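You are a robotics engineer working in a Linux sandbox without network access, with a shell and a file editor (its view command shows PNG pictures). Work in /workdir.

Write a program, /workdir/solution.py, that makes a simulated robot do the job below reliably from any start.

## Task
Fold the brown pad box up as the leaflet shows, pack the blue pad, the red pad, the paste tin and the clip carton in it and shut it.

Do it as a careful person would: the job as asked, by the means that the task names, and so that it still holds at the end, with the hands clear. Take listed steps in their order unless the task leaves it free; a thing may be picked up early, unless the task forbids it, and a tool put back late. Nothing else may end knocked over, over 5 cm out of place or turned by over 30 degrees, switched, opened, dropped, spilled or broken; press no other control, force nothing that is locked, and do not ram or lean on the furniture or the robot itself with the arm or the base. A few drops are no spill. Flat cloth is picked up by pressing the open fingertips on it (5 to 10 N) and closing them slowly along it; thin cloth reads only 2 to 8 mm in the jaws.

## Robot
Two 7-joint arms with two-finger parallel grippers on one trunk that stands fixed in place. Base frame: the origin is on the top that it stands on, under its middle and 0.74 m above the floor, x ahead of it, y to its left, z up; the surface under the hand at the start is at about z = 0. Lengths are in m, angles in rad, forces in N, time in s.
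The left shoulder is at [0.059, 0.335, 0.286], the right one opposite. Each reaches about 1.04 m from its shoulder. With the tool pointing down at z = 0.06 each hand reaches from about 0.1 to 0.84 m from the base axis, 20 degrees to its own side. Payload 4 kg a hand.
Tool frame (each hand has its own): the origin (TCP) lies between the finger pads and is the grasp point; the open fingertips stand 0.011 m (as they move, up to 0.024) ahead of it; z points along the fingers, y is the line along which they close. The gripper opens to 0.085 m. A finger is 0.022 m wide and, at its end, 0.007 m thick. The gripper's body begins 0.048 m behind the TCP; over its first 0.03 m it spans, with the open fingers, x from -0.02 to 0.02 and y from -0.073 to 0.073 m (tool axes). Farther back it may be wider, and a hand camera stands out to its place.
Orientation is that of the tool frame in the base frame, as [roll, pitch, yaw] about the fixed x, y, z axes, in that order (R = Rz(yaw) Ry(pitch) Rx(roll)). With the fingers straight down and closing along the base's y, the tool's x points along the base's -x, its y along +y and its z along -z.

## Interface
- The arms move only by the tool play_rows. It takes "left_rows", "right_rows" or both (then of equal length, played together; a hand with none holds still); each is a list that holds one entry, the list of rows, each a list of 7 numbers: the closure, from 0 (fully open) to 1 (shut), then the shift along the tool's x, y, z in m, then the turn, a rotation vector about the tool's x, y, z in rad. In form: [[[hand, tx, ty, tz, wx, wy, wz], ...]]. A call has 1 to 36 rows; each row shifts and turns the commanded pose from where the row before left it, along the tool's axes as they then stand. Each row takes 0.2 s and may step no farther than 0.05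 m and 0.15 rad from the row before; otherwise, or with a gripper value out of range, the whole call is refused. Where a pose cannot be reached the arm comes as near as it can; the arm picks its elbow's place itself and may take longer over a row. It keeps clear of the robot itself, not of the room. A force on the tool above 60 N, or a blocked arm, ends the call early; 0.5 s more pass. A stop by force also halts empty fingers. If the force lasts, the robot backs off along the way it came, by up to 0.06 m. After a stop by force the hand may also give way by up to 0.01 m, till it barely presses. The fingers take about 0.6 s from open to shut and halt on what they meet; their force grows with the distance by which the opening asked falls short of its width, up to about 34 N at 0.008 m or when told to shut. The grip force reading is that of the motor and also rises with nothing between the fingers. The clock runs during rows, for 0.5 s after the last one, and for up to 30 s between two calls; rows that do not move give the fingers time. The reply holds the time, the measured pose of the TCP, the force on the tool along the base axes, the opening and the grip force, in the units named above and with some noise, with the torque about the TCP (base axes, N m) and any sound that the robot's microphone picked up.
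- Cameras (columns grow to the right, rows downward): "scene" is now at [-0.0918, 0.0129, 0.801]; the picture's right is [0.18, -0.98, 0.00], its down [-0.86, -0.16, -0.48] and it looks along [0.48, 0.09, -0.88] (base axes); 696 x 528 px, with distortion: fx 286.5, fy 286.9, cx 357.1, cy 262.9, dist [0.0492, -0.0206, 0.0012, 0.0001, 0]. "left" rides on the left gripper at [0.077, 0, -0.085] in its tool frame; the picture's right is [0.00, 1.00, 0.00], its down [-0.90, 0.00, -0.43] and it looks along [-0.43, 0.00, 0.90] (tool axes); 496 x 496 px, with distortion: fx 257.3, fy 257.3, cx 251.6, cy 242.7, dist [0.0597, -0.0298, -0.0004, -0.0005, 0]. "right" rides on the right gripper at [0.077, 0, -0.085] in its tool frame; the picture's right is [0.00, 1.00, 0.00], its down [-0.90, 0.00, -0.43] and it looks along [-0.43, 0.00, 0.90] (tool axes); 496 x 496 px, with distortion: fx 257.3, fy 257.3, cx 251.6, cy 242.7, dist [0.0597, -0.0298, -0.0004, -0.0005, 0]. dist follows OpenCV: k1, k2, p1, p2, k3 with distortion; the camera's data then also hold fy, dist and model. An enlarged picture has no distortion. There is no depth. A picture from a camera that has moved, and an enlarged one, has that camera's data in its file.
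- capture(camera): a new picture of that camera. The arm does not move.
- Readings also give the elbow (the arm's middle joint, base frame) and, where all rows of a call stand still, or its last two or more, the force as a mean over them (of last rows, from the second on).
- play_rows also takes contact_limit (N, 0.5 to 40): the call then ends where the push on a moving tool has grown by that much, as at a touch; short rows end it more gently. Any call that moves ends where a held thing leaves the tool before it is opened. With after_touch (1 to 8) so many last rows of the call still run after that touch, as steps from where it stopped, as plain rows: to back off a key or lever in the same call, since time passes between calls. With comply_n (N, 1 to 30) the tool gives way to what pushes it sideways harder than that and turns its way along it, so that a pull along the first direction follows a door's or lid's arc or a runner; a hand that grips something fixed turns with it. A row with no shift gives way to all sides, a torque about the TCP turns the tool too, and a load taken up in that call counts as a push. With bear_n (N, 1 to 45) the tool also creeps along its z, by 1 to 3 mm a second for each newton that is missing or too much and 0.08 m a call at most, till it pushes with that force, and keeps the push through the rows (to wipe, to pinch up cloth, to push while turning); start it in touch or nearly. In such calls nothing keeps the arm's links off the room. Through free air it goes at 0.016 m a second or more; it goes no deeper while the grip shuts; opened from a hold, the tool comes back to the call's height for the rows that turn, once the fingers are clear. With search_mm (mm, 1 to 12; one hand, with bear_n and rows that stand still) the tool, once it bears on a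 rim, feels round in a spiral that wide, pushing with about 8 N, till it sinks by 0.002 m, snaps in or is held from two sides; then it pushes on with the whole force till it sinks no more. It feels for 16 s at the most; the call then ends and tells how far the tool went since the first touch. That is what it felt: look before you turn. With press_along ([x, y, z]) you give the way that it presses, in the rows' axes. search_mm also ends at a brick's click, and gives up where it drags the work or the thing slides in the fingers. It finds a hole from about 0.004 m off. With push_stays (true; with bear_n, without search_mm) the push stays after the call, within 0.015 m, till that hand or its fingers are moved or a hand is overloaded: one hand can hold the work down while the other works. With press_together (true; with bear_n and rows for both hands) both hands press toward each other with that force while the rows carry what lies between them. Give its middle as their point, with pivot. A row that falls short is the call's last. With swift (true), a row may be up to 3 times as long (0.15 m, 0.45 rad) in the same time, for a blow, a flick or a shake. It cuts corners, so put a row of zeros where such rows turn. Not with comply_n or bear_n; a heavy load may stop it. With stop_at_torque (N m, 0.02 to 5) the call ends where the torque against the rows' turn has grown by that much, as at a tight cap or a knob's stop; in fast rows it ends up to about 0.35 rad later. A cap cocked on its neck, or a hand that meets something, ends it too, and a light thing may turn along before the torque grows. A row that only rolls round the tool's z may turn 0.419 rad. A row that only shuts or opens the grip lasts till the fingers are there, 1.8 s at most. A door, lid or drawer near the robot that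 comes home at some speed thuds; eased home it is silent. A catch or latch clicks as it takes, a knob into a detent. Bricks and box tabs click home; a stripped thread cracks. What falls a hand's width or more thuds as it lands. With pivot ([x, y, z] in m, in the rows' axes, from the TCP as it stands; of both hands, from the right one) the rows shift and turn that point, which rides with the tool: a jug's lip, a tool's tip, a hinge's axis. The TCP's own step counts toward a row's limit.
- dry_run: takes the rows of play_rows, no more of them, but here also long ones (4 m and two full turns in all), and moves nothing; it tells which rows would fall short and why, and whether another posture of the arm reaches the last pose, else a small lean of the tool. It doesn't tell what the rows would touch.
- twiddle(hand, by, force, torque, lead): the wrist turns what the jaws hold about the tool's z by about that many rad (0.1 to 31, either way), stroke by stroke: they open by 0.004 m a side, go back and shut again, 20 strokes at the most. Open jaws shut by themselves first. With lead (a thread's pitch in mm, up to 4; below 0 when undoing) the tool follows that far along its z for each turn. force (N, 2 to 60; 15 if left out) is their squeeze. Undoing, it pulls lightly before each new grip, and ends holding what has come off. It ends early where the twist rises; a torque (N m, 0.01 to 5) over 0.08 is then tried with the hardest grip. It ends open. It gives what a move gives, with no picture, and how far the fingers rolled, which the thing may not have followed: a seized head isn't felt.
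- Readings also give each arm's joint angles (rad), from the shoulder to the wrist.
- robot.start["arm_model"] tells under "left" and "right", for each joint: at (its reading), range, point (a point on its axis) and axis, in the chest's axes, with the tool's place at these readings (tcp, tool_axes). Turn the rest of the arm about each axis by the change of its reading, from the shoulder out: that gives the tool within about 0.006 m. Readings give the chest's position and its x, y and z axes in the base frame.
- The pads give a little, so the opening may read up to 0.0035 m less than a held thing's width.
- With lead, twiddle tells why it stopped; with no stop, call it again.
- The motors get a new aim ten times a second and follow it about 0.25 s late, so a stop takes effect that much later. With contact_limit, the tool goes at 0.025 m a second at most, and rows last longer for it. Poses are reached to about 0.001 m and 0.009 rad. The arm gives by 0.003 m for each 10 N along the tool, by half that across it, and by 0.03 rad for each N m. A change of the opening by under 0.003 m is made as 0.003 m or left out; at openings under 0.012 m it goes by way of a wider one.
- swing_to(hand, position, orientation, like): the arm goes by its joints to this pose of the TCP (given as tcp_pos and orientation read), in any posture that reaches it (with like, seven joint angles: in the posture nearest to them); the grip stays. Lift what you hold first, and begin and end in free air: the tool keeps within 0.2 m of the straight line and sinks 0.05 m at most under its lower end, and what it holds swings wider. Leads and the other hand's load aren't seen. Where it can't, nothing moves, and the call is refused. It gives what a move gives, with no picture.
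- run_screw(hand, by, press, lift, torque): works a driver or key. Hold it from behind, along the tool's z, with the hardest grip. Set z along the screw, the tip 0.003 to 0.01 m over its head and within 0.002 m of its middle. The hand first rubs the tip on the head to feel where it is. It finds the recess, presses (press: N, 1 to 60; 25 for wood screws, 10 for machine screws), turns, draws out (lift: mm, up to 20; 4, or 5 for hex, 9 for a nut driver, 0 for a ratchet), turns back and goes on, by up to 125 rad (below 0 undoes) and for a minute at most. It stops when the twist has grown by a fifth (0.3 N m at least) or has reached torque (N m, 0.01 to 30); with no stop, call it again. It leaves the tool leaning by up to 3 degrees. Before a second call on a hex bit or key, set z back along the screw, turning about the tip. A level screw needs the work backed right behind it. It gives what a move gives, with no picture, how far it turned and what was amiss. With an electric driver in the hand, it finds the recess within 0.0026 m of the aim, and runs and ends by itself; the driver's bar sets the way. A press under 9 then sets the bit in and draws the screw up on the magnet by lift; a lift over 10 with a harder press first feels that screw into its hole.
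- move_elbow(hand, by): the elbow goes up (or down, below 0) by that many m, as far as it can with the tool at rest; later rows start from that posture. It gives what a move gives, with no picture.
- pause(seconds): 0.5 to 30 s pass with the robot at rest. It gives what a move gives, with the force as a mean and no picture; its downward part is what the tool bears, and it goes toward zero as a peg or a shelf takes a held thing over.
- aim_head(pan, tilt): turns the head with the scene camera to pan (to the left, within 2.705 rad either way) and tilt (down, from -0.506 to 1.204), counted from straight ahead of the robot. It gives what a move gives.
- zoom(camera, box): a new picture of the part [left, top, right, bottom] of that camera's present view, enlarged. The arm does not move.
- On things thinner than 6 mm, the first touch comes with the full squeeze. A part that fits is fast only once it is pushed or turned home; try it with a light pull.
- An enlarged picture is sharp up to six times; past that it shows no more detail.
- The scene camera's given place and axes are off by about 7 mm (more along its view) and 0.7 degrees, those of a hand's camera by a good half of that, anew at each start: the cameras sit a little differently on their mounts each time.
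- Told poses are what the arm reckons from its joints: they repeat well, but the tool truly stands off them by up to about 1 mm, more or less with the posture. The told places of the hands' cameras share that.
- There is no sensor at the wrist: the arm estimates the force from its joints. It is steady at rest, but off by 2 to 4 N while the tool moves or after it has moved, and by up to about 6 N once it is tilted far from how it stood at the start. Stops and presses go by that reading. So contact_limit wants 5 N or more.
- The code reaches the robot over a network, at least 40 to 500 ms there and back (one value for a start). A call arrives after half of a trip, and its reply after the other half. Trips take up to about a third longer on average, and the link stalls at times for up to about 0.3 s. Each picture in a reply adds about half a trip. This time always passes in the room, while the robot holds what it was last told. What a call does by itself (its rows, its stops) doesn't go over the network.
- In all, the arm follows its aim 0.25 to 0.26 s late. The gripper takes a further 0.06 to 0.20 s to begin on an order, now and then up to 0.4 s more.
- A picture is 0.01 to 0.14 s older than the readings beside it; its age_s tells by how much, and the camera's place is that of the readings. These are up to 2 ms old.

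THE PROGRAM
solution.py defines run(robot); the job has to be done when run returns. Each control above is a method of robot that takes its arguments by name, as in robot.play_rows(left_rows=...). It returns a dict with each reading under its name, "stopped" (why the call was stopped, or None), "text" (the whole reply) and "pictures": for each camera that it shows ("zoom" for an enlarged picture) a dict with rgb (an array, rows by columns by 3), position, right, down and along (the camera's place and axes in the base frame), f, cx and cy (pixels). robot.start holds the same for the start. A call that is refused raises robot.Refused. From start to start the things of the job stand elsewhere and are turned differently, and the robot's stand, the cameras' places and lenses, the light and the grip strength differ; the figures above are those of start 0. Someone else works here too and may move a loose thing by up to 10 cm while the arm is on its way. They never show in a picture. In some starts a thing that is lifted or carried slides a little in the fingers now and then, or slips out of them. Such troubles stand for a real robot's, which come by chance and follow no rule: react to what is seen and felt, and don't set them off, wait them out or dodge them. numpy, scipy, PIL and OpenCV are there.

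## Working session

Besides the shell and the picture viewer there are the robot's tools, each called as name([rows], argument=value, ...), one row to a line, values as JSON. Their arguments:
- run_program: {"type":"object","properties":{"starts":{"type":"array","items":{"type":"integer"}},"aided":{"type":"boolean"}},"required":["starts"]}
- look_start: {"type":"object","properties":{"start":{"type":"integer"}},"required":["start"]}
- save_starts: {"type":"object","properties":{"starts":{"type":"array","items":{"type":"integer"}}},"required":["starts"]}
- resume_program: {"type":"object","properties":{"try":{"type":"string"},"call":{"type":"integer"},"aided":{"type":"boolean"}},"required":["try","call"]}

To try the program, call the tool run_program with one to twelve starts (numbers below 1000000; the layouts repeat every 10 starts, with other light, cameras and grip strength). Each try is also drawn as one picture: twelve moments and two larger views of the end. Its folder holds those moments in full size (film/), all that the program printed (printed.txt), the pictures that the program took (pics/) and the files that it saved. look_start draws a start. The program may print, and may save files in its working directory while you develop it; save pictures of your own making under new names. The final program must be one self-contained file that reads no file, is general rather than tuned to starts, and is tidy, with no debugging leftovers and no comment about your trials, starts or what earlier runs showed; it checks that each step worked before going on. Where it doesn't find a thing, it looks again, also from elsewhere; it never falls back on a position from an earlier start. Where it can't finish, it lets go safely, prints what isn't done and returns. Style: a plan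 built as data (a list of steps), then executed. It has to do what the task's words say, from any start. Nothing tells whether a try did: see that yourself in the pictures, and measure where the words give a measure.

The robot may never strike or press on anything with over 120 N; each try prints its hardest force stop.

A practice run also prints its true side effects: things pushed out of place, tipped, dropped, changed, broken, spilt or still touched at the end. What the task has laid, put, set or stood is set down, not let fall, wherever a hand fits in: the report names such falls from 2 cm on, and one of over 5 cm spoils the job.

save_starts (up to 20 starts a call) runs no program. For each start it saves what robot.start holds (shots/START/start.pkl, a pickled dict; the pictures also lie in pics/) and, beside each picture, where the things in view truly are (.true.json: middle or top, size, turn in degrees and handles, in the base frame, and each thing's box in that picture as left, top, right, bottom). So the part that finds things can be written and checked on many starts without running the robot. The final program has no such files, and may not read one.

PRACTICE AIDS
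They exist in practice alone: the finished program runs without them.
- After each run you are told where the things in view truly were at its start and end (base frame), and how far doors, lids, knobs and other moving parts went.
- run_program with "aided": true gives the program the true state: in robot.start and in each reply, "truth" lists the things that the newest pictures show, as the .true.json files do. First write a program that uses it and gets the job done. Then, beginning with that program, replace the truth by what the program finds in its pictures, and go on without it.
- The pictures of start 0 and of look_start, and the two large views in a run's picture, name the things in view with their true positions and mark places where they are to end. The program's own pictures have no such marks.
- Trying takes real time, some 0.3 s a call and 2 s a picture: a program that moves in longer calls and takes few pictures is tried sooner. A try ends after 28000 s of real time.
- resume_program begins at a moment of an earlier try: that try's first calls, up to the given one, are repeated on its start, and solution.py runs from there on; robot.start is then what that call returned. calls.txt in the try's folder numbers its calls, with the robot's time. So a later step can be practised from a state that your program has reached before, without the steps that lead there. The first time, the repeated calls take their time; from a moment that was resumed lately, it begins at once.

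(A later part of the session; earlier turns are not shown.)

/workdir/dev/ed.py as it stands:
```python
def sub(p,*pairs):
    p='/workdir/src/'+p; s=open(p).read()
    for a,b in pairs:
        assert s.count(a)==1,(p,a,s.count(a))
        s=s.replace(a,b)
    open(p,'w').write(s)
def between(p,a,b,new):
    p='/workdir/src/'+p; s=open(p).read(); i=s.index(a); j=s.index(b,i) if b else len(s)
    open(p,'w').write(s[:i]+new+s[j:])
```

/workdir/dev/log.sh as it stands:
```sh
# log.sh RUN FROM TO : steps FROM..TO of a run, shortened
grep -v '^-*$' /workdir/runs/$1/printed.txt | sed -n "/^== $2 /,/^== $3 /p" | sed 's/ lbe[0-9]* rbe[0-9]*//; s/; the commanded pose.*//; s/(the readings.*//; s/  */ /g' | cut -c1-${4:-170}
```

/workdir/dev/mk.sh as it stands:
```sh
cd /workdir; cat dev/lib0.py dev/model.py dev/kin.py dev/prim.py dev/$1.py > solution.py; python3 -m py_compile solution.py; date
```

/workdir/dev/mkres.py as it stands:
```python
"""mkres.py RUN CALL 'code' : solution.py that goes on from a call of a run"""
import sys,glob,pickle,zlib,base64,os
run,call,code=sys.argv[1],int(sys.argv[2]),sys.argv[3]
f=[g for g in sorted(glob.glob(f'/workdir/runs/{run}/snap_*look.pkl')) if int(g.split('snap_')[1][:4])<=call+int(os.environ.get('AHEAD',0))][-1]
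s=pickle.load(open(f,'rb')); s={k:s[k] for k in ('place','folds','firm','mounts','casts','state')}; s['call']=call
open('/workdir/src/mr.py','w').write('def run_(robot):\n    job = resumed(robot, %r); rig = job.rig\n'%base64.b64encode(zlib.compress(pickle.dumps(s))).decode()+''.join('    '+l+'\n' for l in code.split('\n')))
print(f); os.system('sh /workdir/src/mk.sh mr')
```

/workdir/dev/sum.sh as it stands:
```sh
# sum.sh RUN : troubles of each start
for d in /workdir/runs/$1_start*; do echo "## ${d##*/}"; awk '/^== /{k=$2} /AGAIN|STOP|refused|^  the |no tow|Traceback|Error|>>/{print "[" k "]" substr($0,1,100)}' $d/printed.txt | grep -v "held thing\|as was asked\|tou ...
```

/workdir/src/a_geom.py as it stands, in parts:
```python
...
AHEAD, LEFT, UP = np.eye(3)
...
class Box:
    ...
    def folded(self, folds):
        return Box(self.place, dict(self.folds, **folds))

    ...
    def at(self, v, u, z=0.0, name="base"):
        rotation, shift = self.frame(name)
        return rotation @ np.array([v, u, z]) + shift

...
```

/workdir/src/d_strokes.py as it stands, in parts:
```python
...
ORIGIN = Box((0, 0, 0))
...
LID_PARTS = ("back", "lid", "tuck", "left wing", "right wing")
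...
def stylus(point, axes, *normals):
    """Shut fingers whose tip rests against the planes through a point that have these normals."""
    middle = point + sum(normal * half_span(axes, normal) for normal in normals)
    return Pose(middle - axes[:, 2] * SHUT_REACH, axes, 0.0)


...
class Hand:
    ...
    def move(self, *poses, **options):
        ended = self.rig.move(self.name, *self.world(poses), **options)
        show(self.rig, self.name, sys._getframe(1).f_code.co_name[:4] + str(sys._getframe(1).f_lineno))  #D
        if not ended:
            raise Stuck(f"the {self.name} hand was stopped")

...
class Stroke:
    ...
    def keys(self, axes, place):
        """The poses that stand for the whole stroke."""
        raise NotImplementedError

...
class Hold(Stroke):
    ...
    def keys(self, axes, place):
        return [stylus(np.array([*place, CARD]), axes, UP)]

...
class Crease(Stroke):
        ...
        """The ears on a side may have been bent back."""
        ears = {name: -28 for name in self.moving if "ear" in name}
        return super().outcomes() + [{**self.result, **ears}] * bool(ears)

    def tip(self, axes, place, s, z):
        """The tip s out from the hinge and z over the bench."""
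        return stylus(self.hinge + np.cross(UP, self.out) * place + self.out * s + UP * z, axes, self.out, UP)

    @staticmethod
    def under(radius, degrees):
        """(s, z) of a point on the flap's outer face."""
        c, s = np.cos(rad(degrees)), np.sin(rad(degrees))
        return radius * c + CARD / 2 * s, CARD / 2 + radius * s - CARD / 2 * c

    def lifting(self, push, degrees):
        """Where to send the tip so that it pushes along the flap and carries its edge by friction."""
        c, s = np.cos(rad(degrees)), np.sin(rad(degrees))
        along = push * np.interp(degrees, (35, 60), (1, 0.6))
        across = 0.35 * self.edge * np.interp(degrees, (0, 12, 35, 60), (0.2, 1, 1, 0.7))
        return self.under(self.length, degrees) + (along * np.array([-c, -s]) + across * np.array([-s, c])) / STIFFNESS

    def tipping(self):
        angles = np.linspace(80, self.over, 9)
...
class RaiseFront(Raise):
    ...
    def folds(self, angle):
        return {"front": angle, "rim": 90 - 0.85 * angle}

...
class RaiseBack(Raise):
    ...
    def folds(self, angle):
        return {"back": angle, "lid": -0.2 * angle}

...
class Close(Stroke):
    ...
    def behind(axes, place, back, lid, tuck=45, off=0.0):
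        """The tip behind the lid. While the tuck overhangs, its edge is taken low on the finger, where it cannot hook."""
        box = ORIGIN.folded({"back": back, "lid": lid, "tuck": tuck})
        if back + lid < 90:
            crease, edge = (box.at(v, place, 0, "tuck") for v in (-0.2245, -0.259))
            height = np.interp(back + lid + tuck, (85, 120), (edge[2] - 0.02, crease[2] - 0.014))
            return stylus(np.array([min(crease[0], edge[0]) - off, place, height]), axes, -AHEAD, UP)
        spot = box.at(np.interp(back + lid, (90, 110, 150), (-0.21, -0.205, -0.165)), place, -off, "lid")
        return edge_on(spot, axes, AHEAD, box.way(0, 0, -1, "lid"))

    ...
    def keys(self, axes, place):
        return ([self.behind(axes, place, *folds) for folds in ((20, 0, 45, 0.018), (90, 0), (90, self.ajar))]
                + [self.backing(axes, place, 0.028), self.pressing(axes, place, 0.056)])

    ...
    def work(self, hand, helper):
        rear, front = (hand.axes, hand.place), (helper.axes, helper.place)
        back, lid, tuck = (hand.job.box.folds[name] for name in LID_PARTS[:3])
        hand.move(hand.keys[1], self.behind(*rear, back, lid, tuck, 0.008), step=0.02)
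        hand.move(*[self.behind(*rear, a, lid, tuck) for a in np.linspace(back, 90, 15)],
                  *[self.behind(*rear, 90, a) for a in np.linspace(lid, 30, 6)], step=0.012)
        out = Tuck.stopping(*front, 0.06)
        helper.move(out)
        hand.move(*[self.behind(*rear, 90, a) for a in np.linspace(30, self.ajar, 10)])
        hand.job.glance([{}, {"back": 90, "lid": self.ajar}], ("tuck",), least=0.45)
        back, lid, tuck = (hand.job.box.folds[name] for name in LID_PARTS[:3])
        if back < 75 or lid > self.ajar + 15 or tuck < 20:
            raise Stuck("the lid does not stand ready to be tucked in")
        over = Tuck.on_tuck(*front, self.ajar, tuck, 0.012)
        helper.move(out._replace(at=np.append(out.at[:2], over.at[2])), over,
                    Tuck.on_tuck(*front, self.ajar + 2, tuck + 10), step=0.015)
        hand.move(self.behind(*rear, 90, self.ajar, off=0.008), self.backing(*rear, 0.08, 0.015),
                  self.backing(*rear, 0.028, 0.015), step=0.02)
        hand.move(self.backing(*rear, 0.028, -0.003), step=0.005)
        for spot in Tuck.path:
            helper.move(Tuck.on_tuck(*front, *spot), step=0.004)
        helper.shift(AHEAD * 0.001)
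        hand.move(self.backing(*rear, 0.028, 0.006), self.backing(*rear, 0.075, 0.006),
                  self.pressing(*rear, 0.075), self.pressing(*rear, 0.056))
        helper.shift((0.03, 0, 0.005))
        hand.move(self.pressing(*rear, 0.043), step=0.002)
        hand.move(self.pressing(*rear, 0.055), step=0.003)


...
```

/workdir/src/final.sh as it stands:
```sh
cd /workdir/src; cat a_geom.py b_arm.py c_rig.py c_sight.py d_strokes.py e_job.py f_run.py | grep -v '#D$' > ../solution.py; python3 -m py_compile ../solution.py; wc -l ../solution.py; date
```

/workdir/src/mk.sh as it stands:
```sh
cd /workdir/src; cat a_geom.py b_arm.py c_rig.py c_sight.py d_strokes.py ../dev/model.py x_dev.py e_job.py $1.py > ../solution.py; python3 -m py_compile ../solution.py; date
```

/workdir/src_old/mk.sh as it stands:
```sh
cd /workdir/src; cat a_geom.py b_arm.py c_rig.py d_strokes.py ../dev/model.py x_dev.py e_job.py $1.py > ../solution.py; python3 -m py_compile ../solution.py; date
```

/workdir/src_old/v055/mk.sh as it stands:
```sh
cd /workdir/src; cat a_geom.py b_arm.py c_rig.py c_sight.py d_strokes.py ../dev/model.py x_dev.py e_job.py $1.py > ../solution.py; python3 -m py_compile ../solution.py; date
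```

```bash
cd /workdir/dev; python3 - <<'EOF'
from ed import *
between('d_strokes.py','''    @staticmethod
    def behind(''','''        spot = box.at(np.interp(back + lid''','''    @staticmethod
    def behind(axes, place, back, lid, off=0.0):
        """The tip behind the lid, near its end."""
        box = ORIGIN.folded({"back": back, "lid": lid})
        if back + lid < 90:
            return stylus(box.at(-0.2255, place, 0, "lid") - UP * 0.014 - AHEAD * off, axes, -AHEAD, UP)
''')
sub('d_strokes.py',
('((20, 0, 45, 0.018), (90, 0), (90, self.ajar))','((18, 0, 0.032), (90, 0), (90, self.ajar))'),
('''        back, lid, tuck = (hand.job.box.folds[name] for name in LID_PARTS[:3])
        hand.move(hand.keys[1], self.behind(*rear, back, lid, tuck, 0.008), step=0.02)
        hand.move(*[self.behind(*rear, a, lid, tuck) for a in np.linspace(back, 90, 15)],
                  *[self.behind(*rear, 90, a) for a in np.linspace(lid, 30, 6)], step=0.012)
''','''        # The tip starts low, so that it draws the lid up: the least push toward the hinge would buckle it.
        back, lid = max(hand.job.box.folds["back"] - 6, 10), hand.job.box.folds["lid"]
        hand.move(hand.keys[1], self.behind(*rear, back, lid, 0.032), step=0.02)
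        hand.move(*[self.behind(*rear, a, lid, np.interp(a - back, (0, 15), (0.01, 0))) for a in np.linspace(back, 90, 13)],
                  *[self.behind(*rear, 90, a) for a in np.linspace(lid, 30, 6)[1:]], step=0.02)
'''),
('self.behind(*rear, 90, self.ajar, off=0.008)','self.behind(*rear, 90, self.ajar, 0.008)'))
EOF
cd ..; sh dev/sum.sh 060 8; for s in 34 43 52; do grep -n "" runs/060_start$s/calls.txt | sed -n '1p;$p'; done
```

```text
## 060_start33
1 [] no tow 8 [-0.2 -0.2 1.571] [0.2 0.125 2.356]
2 [] refused swing_to 
1 [2] >> left hand out of reach, approached as far as the arm can: row (row: the arm would meet th
## 060_start34
6 [1] refused swing_to 
2 [17] AGAIN
1 [17] the lid does not stand ready to be tucked in
1 [17] AGAIN
1 [17] the lid does not stand ready to be tucked in
1 [17] AGAIN
1 [17] the lid does not stand ready to be tucked in
1 [17] AGAIN
## 060_start43
1 [] no tow 11 [ 0.3 0. -0.785] [-0.15 -0.25 -0.524]
1 [] no tow 13 [ 0.275 0.025 -0.785] [-0.175 -0.225 0. ]
1 [] no tow 17 [ 0.275 0.025 -0.785] [-0.15 -0.225 -0.785]
1 [] no tow 13 [ 0.275 0.025 -0.785] [-0.2 -0.175 0.524]
1 [16] the clip carton is not between the fingers
1 [17] STOP stopped in row (right hand): the force on the tool passed its limit at 72 N (the readings 
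1 [17] the right hand was stopped
1 [17] AGAIN
## 060_start45
1 [] no tow 12 [ 0.3 0. -0.785] [-0.2 -0.25 -0.785]
8 [] >> left hand out of reach, approached as far as the arm can: row (row: the arm would meet th
2 [1] refused swing_to 
1 [2] the left hand was stopped
1 [2] >> left hand out of reach, approached as far as the arm can: row (row: the arm would meet th
1 [2] AGAIN
1 [2] the left hand was stopped
1 [2] >> left hand out of reach, approached as far as the arm can: row (row: the arm would meet th
## 060_start52
6 [1] refused swing_to 
12 [16] refused swing_to 
1 [16] the clip carton is not between the fingers
1 [17] AGAIN
1 [17]Traceback (most recent call last):
## 060_start57
1 [] no tow 7 [-0.2 -0.275 -0.785] [ 0.275 0.025 -0.785]
1 [] no tow 7 [-0.2 -0.275 -1.571] [ 0.275 0.025 -0.785]
1 [] no tow 7 [-0.2 -0.225 -1.047] [ 0.275 0.025 -0.785]
1 [] no tow 7 [-0.15 -0.225 -0.785] [ 0.3 0. -0.785]
1 [] no tow 7 [-0.225 -0.25 -1.833] [ 0.3 0. -0.785]
3 [] >> left hand out of reach, approached as far as the arm can: row (row: the arm would meet th
2 [] refused swing_to 
1 [] >> left hand out of reach, approached as far as the arm can: row (row: the arm would meet 
1:1 2.4 s aim_head
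824:824 1362.5 s zoom
1:1 2.6 s aim_head
987:987 1899.4 s zoom
1:1 2.4 s aim_head
808:808 1248.0 s zoom
```

```bash
cd /workdir; sh dev/log.sh 060_start43 16 17 150 | head -24; sh dev/log.sh 060_start52 16 17 150 | grep -v "refused\|room" | head -20;  sh dev/log.sh 060_start45 2 3 220 | head -30; sh dev/sum.sh 060 40 | sed -n '/start45/,/start52/p;/start57/,$p' | tail -24
```

```text
== 16 pack the clip carton #662
 THING clip r0.15 ['0.95', '0.95', '0.00'] [-0. 2. -5.] 1 #667
 THING clip r0.03 ['0.98', '0.98', '0.95'] [-2. 2. 0.] 1 #668
 left 1.2 [ 0.024 -0.035]
 THING clip r0.02 ['0.86', '0.86'] [-0. 0. 0.] -1 #677
 STOP stopped in row 13 (left hand): the force on the tool changed by as much as was asked
 floor 0.0127 touch B23 T46 | lag [0 0 0] F [2 0 4] w85 | -0.174 -0.223 0 #679 1209s
 THING clip r0.02 ['0.00'] [-56. 20. 1.] -1 #681
 the clip carton is not between the fingers
 THING clip r0.15 ['0.89', '0.35', '0.25'] [ 3. -2. -5.] -0 #690
 THING clip r0.03 ['0.90', '0.90', '0.37'] [-0. -0. 0.] -0 #691
 left 0.9 [ 0.024 -0.035]
 THING clip r0.02 ['0.91', '0.91'] [-0. -1. 0.] -0 #702
 STOP stopped in row 14 (left hand): the force on the tool changed by as much as was asked
 floor 0.0114 touch B23 T46 | lag [0 0 0] F [1 1 3] w85 | -0.174 -0.223 0 #704 1248s
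 THING clip r0.02 ['0.89', '0.89'] [-0. -1. -1.] 1 #706
 grip B23 T46 | lag [0 0 0] F [0 1 2] w70 | -0.174 -0.223 0 #708 1252s
 THING clip r0.03 ['0.89', '0.89'] [ 0. -0. -2.] 0 #712
 in hand [ 0.905 -0.593 0. ]
 down 0.0019 B23 T46 | lag [ 0 -1 3] F [2 3 6] w70 | -0.174 -0.223 0 #714 1269s
 THING clip r0.15 ['0.91', '0.91', '0.36'] [-2. 0. 4.] -1 #722
 THING clip r0.03 ['0.93', '0.93', '0.24'] [-0. -1. -1.] -0 #723
 packed [ 0.024 -0.036 0.002] -271
== 17 shut the lid #723
== 16 pack the clip carton #545
 THING clip r0.15 ['0.90', '0.89', '0.44'] [ 0. -1. -5.] 1 #548
 THING clip r0.03 ['0.93', '0.93', '0.89'] [-1. -3. 0.] 1 #549
 right 0.5 [ 0.024 -0.035]
 THING clip r0.02 ['0.93', '0.93'] [-0. 0. 0.] 1 #575
 STOP stopped in row 14 (right hand): the force on the tool changed by as much as was asked
 floor 0.0112 touch B20 T45 | lag [0 0 0] F [ 1 -1 2] w85 | 0.393 -0.205 -43 #577 838s
 THING clip r0.02 ['0.00'] [-58. 19. -1.] 1 #579
 the clip carton is not between the fingers
 THING clip r0.15 ['0.96', '0.60', '0.36'] [-1. -0. -5.] 1 #586
 THING clip r0.03 ['0.97', '0.97', '0.60'] [-1. 0. 0.] 0 #587
 right 0.5 [ 0.024 -0.035]
 THING clip r0.02 ['0.94', '0.94'] [0. 0. 0.] 1 #592
 STOP stopped in row 14 (right hand): the force on the tool changed by as much as was asked
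 floor 0.0113 touch B20 T45 | lag [0 0 0] F [ 1 -1 2] w85 | 0.393 -0.205 -43 #594 852s
 THING clip r0.02 ['0.87', '0.87'] [ 0. -0. -1.] 1 #596
 grip B20 T45 | lag [0 0 0] F [ 1 -1 2] w70 | 0.393 -0.205 -43 #598 856s
 THING clip r0.03 ['0.78', '0.78'] [-1. 1. -0.] -0 #602
 in hand [-0.63 -0.231 0. ]
 STOP stopped in row 21 (right hand): the force on the tool changed by as much as was asked
== 2 turn the left front ear in #206
 costs ['2.3', '2.3', '2.4']
 left z[ 0.17 -0. -0.98] x[0. 1. 0.] None c1.9 right z[ 0. 0. -1.] x[-0. -1. 0.] (-0.04, -0.07) c0.1
 sett1330 lS89 rS87 lfe-37 rfe-33 lbe-37 rbe-33 | lag [0 0 0] F [-1 -1 0] w0 | -0.191 -0.206 -58 #217 434s
 work1509 lS89 rS87 lfe-37 rfe-33 lbe-37 rbe-33 | lag [0 0 0] F [2 2 2] w0 | -0.191 -0.206 -58 #222 439s
 STOP stopped in row 11 (left hand): the force on the tool changed by as much as was asked
 work1510 F-2 I1 lS94 rS87 lfe48 rfe-33 lbe-37 rbe-33 | lag [0 0 0] F [2 2 1] w0 | -0.196 -0.208 -58 #223 444s
 the left hand was stopped
 >> left hand out of reach, approached as far as the arm can: row 3 (row 3: the arm would meet the other arm; short by 0.028 m and 0.0 rad)
 SEE 0.81 err [ 0.4 -0.5 0.1] moved 0.009 | [-38] 307 | [2] 336 | [2] 336 #229
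 REST F-1 I1 lS89 rS87 lfe9 rfe-33 lbe-37 rbe-33 | lag [0 1 0] F [ 3 1 -1] w0 | -0.197 -0.209 -59 #229 448s
 AGAIN
 costs ['2.3', '2.6', '2.7']
 left z[ 0.17 -0. -0.98] x[0. 1. 0.] None c1.9 right z[ 0. 0. -1.] x[-1. 0. 0.] (-0.04, -0.07) c0.2
 sett1330 F-1 I1 lS89 rS87 lfe9 rfe-33 lbe-37 rbe-33 | lag [0 0 0] F [ 0 -1 0] w0 | -0.197 -0.209 -59 #237 464s
 work1509 I1 lS89 rS87 lfe9 rfe-33 lbe-37 rbe-33 | lag [0 0 0] F [2 3 0] w0 | -0.197 -0.209 -59 #242 469s
 STOP stopped in row 11 (left hand): the force on the tool changed by as much as was asked
 work1510 F-2 I1 lS94 rS87 lfe55 rfe-33 lbe-37 rbe-33 | lag [0 0 0] F [1 3 0] w0 | -0.199 -0.211 -59 #243 475s
 the left hand was stopped
 >> left hand out of reach, approached as far as the arm can: row 3 (row 3: the arm would meet the other arm; short by 0.021 m and 0.0 rad)
 SEE 0.78 err [-0.1 -0.7 0.1] moved 0.007 | [2] 246 | [11] 269 | [12] 267 #249
 REST F-1 I1 lS89 rS87 lfe15 rfe-33 lbe-37 rbe-33 | lag [0 0 0] F [ 2 1 -1] w0 | -0.200 -0.212 -59 #249 478s
 AGAIN
 costs ['3.1', '3.2', '3.3']
 left z[ 0.17 -0. -0.98] x[-0. -1. -0.] None c1.8 right z[ 0.18 0.18 -0.97] x[-0.7 0.7 0. ] (-0.04, -0.07) c0.5
 dry left hand would fall short: row 3 (row 3: the arm would meet the other arm; short by 0.016 m and 0.0 rad; another posture of the arm reaches the last pose)
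 costs ['3.1', '3.3', '3.4']
 left z[ 0.17 -0. -0.98] x[-0. -1. -0.] None c1.9 right z[ 0.18 0.18 -0.97] x[-0.7 -0.7 -0.3] (0, -0.07) c1.0
 swing off like by 0.31 [ 1.888 -0.026 0.407 2.236 -0.045 1.213 -0.351] [ 1.585 -0.013 0.101 2.227 -0.051 1.215 -0.344]
 sett1330 F-1 I1 lS89 rS87 lfe15 rfe-33 lbe-37 rbe-33 | lag [1 0 0] F [-2 2 1] w0 | -0.200 -0.212 -59 #276 558s
## 060_start45
1 [] no tow 12 [ 0.3 0. -0.785] [-0.2 -0.25 -0.785]
8 [] >> left hand out of reach, approached as far as the arm can: row (row: the arm would meet th
2 [1] refused swing_to 
1 [2] the left hand was stopped
1 [2] >> left hand out of reach, approached as far as the arm can: row (row: the arm would meet th
1 [2] AGAIN
1 [2] the left hand was stopped
1 [2] >> left hand out of reach, approached as far as the arm can: row (row: the arm would meet th
1 [2] AGAIN
6 [5] refused swing_to 
## 060_start52
## 060_start57
1 [] no tow 7 [-0.2 -0.275 -0.785] [ 0.275 0.025 -0.785]
1 [] no tow 7 [-0.2 -0.275 -1.571] [ 0.275 0.025 -0.785]
1 [] no tow 7 [-0.2 -0.225 -1.047] [ 0.275 0.025 -0.785]
1 [] no tow 7 [-0.15 -0.225 -0.785] [ 0.3 0. -0.785]
1 [] no tow 7 [-0.225 -0.25 -1.833] [ 0.3 0. -0.785]
3 [] >> left hand out of reach, approached as far as the arm can: row (row: the arm would meet th
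2 [] refused swing_to 
1 [] >> left hand out of reach, approached as far as the arm can: row (row: the arm would meet 
6 [5] refused swing_to 
```

```bash
cd /workdir; for r in 056 058 060; do sh dev/sum.sh $r 200 | awk '/^##/{printf "\n%s:", $2} /AGAIN/{printf " %s", $2} /slipped|caught/{printf " (%s%s)", $2,$NF}'; done; echo; sh dev/log.sh 060_start45 2 3 150 | tail -8; sed -n 1,60p runs/060_start45/printed.txt | cut -c1-170 | grep -v "THING\|no tow"
```

```text
056_start20:
056_start21:
056_start22: [17]
056_start25: [17]
056_start27: [3]
056_start29: [12]
058_start33:
058_start34: [17]
058_start35:
058_start36:
058_start38: [0] [5] [12] [17]
058_start47: [17]
060_start33:
060_start34: [17] [17] [17] [17]
060_start43: [17] [17] [17] [17] [17]
060_start45: [2] [2]
060_start52: [17]
060_start57:
 swing off like by 0.31 [ 1.888 -0.026 0.407 2.236 -0.045 1.213 -0.351] [ 1.585 -0.013 0.101 2.227 -0.051 1.215 -0.344]
 sett1330 F-1 I1 lS89 rS87 lfe15 rfe-33 lbe-37 rbe-33 | lag [1 0 0] F [-2 2 1] w0 | -0.200 -0.212 -59 #276 558s
 work1509 I1 lS89 rS87 lfe15 rfe-33 lbe-37 rbe-33 | lag [0 0 0] F [ 1 2 -2] w0 | -0.200 -0.212 -59 #281 562s
 work1510 I1 lS83 rS87 lfe149 rfe-33 lbe-37 rbe-33 | lag [ 0 -1 0] F [4 1 1] w0 | -0.202 -0.213 -59 #282 570s
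 work1511 I1 lS81 rS87 lfe76 rfe-33 lbe-37 rbe-33 | lag [0 0 0] F [2 0 0] w0 | -0.202 -0.213 -59 #283 571s
 SEE 0.83 err [ 0.2 0.5 -0. ] moved 0.002 | [75] 375 | [81] 375 | [82] 377 #288
 REST I1 lS81 rS87 lfe76 rfe-33 lbe-37 rbe-33 | lag [ 0 0 -1] F [2 3 0] w0 | -0.201 -0.213 -59 #288 574s
== 3 turn the right front ear in #288
  learn [0.87 0.78 0.81 0.77 0.74 0.75] 0.76
  learn [0.86 0.94 0.95] 0.86
places 13.205247262351289 308 107 550s [0.  0.  0.5 0.  0.  0.  0.  0.4 0.  0.  0.  0.3 0.7 0.  0.  0.  0.  0.1]
   from 0 [ -0.2    -0.2   -60.004]
   from 4 [ -0.25   -0.25  -75.006]
   from 11 [ -0.225  -0.275 -45.003]
   from 13 [-0.175 -0.225  0.   ]
slide [ 0.047 -0.164  5.496] -> [-0.2   -0.2    5.236] [('left', (0, 0.138)), ('right', (-0.085, -0.138))] 1.8
   swing off like by 0.26 [ 1.897  0.038 -0.335  2.168  0.138  1.333 -1.798] [ 2.141  0.032 -0.08   2.17   0.13   1.335 -1.782]
  sett1330  | lag [0 0 0] F [ 2 -1  1] w0 | 0.047 -0.164 -45 #47 151s
  sett1330  | lag [1 0 0] F [-1  1  0] w0 | 0.047 -0.164 -45 #50 154s
  drag     | lag [ 3 -1  4] F [6 2 8] w0 | -0.118 -0.208 -46 #53 168s
  drag     | lag [0 1 1] F [ 0  1 -1] w0 | -0.118 -0.208 -46 #53 168s
    >> left hand out of reach, approached as far as the arm can: row 2 (row 2: the arm would meet the other arm; short by 0.01 m and 0.0 rad)
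    >> left hand out of reach, approached as far as the arm can: row 1 (row 1: the arm would meet the other arm; short by 0.008 m and 0.0 rad)
   SEE 0.74 err [ 0.8  1.3 -0.4] moved 0.131 #59
slide [-0.117 -0.208  5.474] -> [-0.2   -0.2    5.236] [('left', (0, 0.138)), ('right', (-0.085, -0.138))] 0.9
    >> left hand out of reach, approached as far as the arm can: row 1 (row 1: the arm would meet the other arm; short by 0.03 m and 0.0 rad)
    >> left hand out of reach, approached as far as the arm can: row 1 (row 1: the arm would meet the other arm; short by 0.03 m and 0.0 rad)
  sett1330  | lag [ 0  0 -1] F [1 1 3] w0 | -0.118 -0.208 -46 #71 189s
  sett1330  | lag [0 0 0] F [ 1 -1  0] w0 | -0.118 -0.208 -46 #73 192s
  drag     | lag [2 1 4] F [3 4 8] w0 | -0.182 -0.205 -57 #76 199s
  drag     | lag [2 1 4] F [6 1 8] w0 | -0.182 -0.205 -57 #76 199s
    >> left hand out of reach, approached as far as the arm can: row 2 (row 2: the arm would meet the other arm; short by 0.021 m and 0.0 rad)
    >> left hand out of reach, approached as far as the arm can: row 2 (row 2: the arm would meet the other arm; short by 0.015 m and 0.0 rad)
   SEE 0.84 err [-0.1  1.3  0. ] moved 0.031 #82
slide [-0.181 -0.204  5.292] -> [-0.2   -0.2    5.236] [('left', (0, 0.138)), ('right', (0, -0.138))] 0.9
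    >> left hand out of reach, approached as far as the arm can: row 1 (row 1: the arm would meet the other arm; short by 0.015 m and 0.0 rad)
    >> left hand out of reach, approached as far as the arm can: row 1 (row 1: the arm would meet the other arm; short by 0.015 m and 0.0 rad)
  sett1330  | lag [0 0 0] F [2 0 0] w0 | -0.182 -0.205 -57 #93 216s
  sett1330  | lag [1 1 0] F [-1 -1 -1] w0 | -0.182 -0.205 -57 #97 221s
  drag     | lag [2 2 5] F [4 5 9] w0 | -0.191 -0.205 -58 #100 225s
  drag     | lag [2 1 4] F [ 6  1 11] w0 | -0.191 -0.205 -58 #100 225s
   SEE 0.87 err [-0.1  2.   0. ] moved 0.018 #105
  learn [0.97 0.97 0.97 0.98 0.98] 0.95
== 0 fold the left side up #138
  costs ['0.6', '0.6', '0.7']
   left z[ 0.  0. -1.] x[0. 1. 0.] -0.04 c0.3 right z[ 0.18  0.18 -0.97] x[-0.7 -0.7 -0.3] (0.035, 0) c0.2
  sett1330  | lag [ 0  0 -1] F [-1  1  0] w0 | -0.191 -0.205 -58 #146 326s
  foll1436  | lag [1 8 3] F [ 0 14 12] w0 | -0.191 -0.205 -58 #151 332s
  foll1436  | lag [ 1  9 -2] F [ 2 12  1] w0 | -0.191 -0.205 -58 #152 333s
  foll1436  | lag [ 1  9 -2] F [ 3 13  1] w0 | -0.191 -0.205 -58 #153 334s
  foll1436 lS10 | lag [ 1 10 -4] F [ 0 13 -2] w0 | -0.191 -0.205 -58 #154 335s
  foll1436 lS29 | lag [ 1 11 -1] F [ 0 17  3] w0 | -0.191 -0.205 -58 #155 336s
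  foll1436 lS57 | lag [1 5 1] F [1 9 6] w0 | -0.191 -0.205 -58 #156 338s
   beyond -0.00019079140147054002
  foll1436 lS25 | lag [-1  0  0] F [3 0 2] w0 | -0.191 -0.205 -58 #157 339s
  foll1436 lS138 lfe-5 lbe-5 | lag [0 4 1] F [3 9 4] w0 | -0.191 -0.205 -58 #158 343s
  foll1436 lS89 lfe-37 lbe-37 | lag [0 0 1] F [0 2 2] w0 | -0.191 -0.205 -58 #164 350s
   SEE 0.81 err [-0.1 -0.2 -0.1] moved 0.001 | [90, -39, -39] 313 | [89, -39, -39] 323 | [90, -38, -38] 312 #169
  REST    lS89 lfe-37 lbe-37 | lag [0 0 0] F [1 0 0] w0 | -0.191 -0.205 -58 #169 353s
```

```bash
cd /workdir/dev; python3 mkres.py 060_start43 748 "job.places={s:job.box.place for s in [PLAN[17][1]]}; go_on(job,17)"; sed -n 738,752p ../runs/060_start43/calls.txt | tr '\n' ';'
```

```text
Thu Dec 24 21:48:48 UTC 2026
/workdir/runs/060_start43/snap_0719_look.pkl
738 1288.2 s zoom;739 1288.9 s zoom;740 1293.4 s swing_to;741 1296.7 s swing_to;742 1298.8 s swing_to;743 1303.3 s swing_to;744 1304.6 s swing_to;745 1306.2 s play_rows;746 1306.4 s dry_run;747 1306.7 s capture;748 1307.1 s capture;749 1307.6 s zoom;750 1309.8 s play_rows;751 1310.1 s zoom;752 1310.6 s capture;
```

resume_program(try="060_start43", call=747, aided=true)

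```text
start 43: the program ran to its end; ended at 1378 s after 43 calls; force stops 0; side effects: none; picture: runs/061_start43/film.png
truly, at the start (base frame, m): brown pad box middle [0.077, -0.127, 0.002], turned 51.0 degrees; blue pad middle [0.344, -0.049, 0.021], turned 51.0 degrees; brown pad box inside top [0.075, -0.126, 0.003], turned 51.0 degrees; red pad middle [0.286, 0.001, 0.021], turned 46.0 degrees; paste tin middle [0.226, 0.053, 0.023], turned 57.0 degrees; clip carton middle [0.169, 0.102, 0.023], turned 53.0 degrees; pad kit board middle [0.256, 0.027, 0.006], turned 49.0 degrees; brown pad box right front ear middle [0.233, -0.073, 0.002], turned to -0.0 degrees (shut 90.0, open 0.0); brown pad box inner wall middle [0.182, -0.212, 0.002], turned to -0.0 degrees (shut 90.0, open 0.0); brown pad box wall top middle [0.163, -0.197, 0.002], turned to -0.0 degrees (shut 90.0, open 0.0)
truly, at the end (base frame, m): brown pad box middle [-0.179, -0.224, 0.002], turned 90.0 degrees; brown pad box inside top [-0.181, -0.224, 0.003], turned 90.0 degrees; beige shorts middle [-0.429, -0.531, 0.036], its own corners (two of the hem, then the upper outer ends) [[-0.403, -0.575, 0.001], [-0.323, -0.488, 0.001], [-0.392, -0.401, 0.004], [-0.513, -0.491, 0.002]], the middle of its top edge [-0.39, -0.464, 0.001], 17% lying open; brown pad box left lid wing middle [-0.184, -0.338, 0.027], turned to 91.2 degrees (shut 90.0, open 0.0); brown pad box left side middle [-0.179, -0.343, 0.023], turned to 89.4 degrees (shut 90.0, open 0.0); pad kit board middle [0.256, 0.027, 0.006], turned 49.0 degrees; brown pad box right front ear middle [-0.118, -0.132, 0.023], turned to 89.5 degrees (shut 90.0, open 0.0); brown pad box wall top middle [-0.118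, -0.224, 0.045], turned to 82.1 degrees (shut 90.0, open 0.0); brown pad box lid middle [-0.186, -0.224, 0.043], turned to 94.4 degrees (shut 90.0, open 0.0); brown pad box front wall middle [-0.115, -0.224, 0.023], turned to 89.4 degrees (shut 90.0, open 0.0); brown pad box right side middle [-0.179, -0.105, 0.023], turned to 89.4 degrees (shut 90.0, open 0.0); brown pad box inner wall middle [-0.122, -0.224, 0.024], turned to 97.1 degrees (shut 90.0, open 0.0); brown pad box right lid wing middle [-0.184, -0.111, 0.027], turned to 95.8 degrees (shut 90.0, open 0.0); brown pad box back wall middle [-0.244, -0.224, 0.023], turned to 87.2 degrees (shut 90.0, open 0.0); brown pad box lid flap middle [-0.126, -0.224, 0.024], turned to 84.8 degrees (shut 90.0, open 0.0)
truly, parts that move: brown pad box right front ear turns from 90 (shut) to 0 (open) degrees: -0 at the start, -43.7 to 148.1 on the way, 89.5 at the end; brown pad box inner wall turns from 90 (shut) to 0 (open) degrees: -0 at the start, -5.2 to 107 on the way, 97.1 at the end; brown pad box wall top turns from 90 (shut) to 0 (open) degrees: -0 at the start, -0 to 124.3 on the way, 82.1 at the end; brown pad box right side turns from 90 (shut) to 0 (open) degrees: 0 at the start, 0 to 151.9 on the way, 89.4 at the end; brown pad box front wall turns from 90 (shut) to 0 (open) degrees: -0 at the start, -0.1 to 92.6 on the way, 89.4 at the end; brown pad box right back ear turns from 90 (shut) to 0 (open) degrees: 0 at the start, -49 to 163 on the way, 89.3 at the end; brown pad box back wall turns from 90 (shut) to 0 (open) degrees: -0 at the start, -0.2 to 90.6 on the way, 87.2 at the end; brown pad box left front ear turns from 90 (shut) to 0 (open) degrees: -0 at the start, -64.4 to 144.6 on the way, 89.5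 at the end
B87 L94 T85 | lag [1 0 1] F [ 3 -2  7] w0 | -0.179 -0.224 0 #779 1352s
  work1713 B87 L94 T85 | lag [0 0 0] F [ 1  0 -1] w0 | -0.179 -0.224 0 #780 1354s
   SEE 0.77 err [-1.6 -1.  -0.1] moved 0.007 | [89, 93, 87, 99, 92] 416 | [90, 91, 67, 92, 61] 435 | [90, 93, 86, 92, 49] 431 #785
  REST    B87 L94 T85 | lag [0 0 0] F [0 0 0] w0 | -0.179 -0.224 0 #785 1356s
  END     F89 R82 I97 B87 L94 T85 lS89 rS89 lfe90 rfe90 lbe89 rbe89 lW96 rW91 | lag [0 0 0] F [-1  1  2] w0 | -0.179 -0.224 0 #791 1377s
-----------------------------------------------------------------------------------------------------------------------------------------------------------------------------------------------------------------------------------------------------------------------------------------------------------------------------------------------------------------------------------------------------------------------------------------------------------------------------------------------------------------------------------------------------------------------------------------------------------------------------------------------------------------------------------------------------------------------------------------------------------------------------------------------------------------------------------------------------------------------------------------------------------------------------------------------------------------------------------------------------------------------------------------------------------------------------------------------------------------------------------------------------------------------------------------------------------------------------------------------------------------------------------------------------------------------------------------------------------------------------------------------------------------------------------------------------------------------------------------------------------------------------------------------------------------------------------------------------------------------------------------------------------------------------------------------------------------------------------------------------------------------------------------------------------------------------------------------------------------------------------------------------------------------------------------------------------------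---------------------------------------------------------------------------------------------------------------
```

```bash
cd /workdir; cat src/mk.sh; cat src/final.sh; sh src/mk.sh m1; wc -l solution.py src/*.py; cat dev/sum.sh; cat dev/log.sh
```

```text
cd /workdir/src; cat a_geom.py b_arm.py c_rig.py c_sight.py d_strokes.py ../dev/model.py x_dev.py e_job.py $1.py > ../solution.py; python3 -m py_compile ../solution.py; date
cd /workdir/src; cat a_geom.py b_arm.py c_rig.py c_sight.py d_strokes.py e_job.py f_run.py | grep -v '#D$' > ../solution.py; python3 -m py_compile ../solution.py; wc -l ../solution.py; date
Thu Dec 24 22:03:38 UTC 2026
  2584 solution.py
   193 src/a_geom.py
   265 src/b_arm.py
   265 src/c_rig.py
   470 src/c_sight.py
   823 src/d_strokes.py
   451 src/e_job.py
    14 src/f_run.py
     4 src/m1.py
    12 src/m2.py
     7 src/m3.py
    18 src/m4.py
    16 src/m5.py
    43 src/m6.py
     3 src/mr.py
   112 src/x_dev.py
  5280 total
# sum.sh RUN : troubles of each start
for d in /workdir/runs/$1_start*; do echo "## ${d##*/}"; awk '/^== /{k=$2} /AGAIN|STOP|refused|^  the |no tow|Traceback|Error|>>/{print "[" k "]" substr($0,1,100)}' $d/printed.txt | grep -v "held thing\|as was asked\|touch\|click" | sed 's/  */ /g; s/row [0-9]*/row/g; s/it found no way there; nothing moved//' | uniq -c | sed 's/^ *//' | head -${2:-14}; done
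# log.sh RUN FROM TO : steps FROM..TO of a run, shortened
grep -v '^-*$' /workdir/runs/$1/printed.txt | sed -n "/^== $2 /,/^== $3 /p" | sed 's/ lbe[0-9]* rbe[0-9]*//; s/; the commanded pose.*//; s/(the readings.*//; s/  */ /g' | cut -c1-${4:-170}
```

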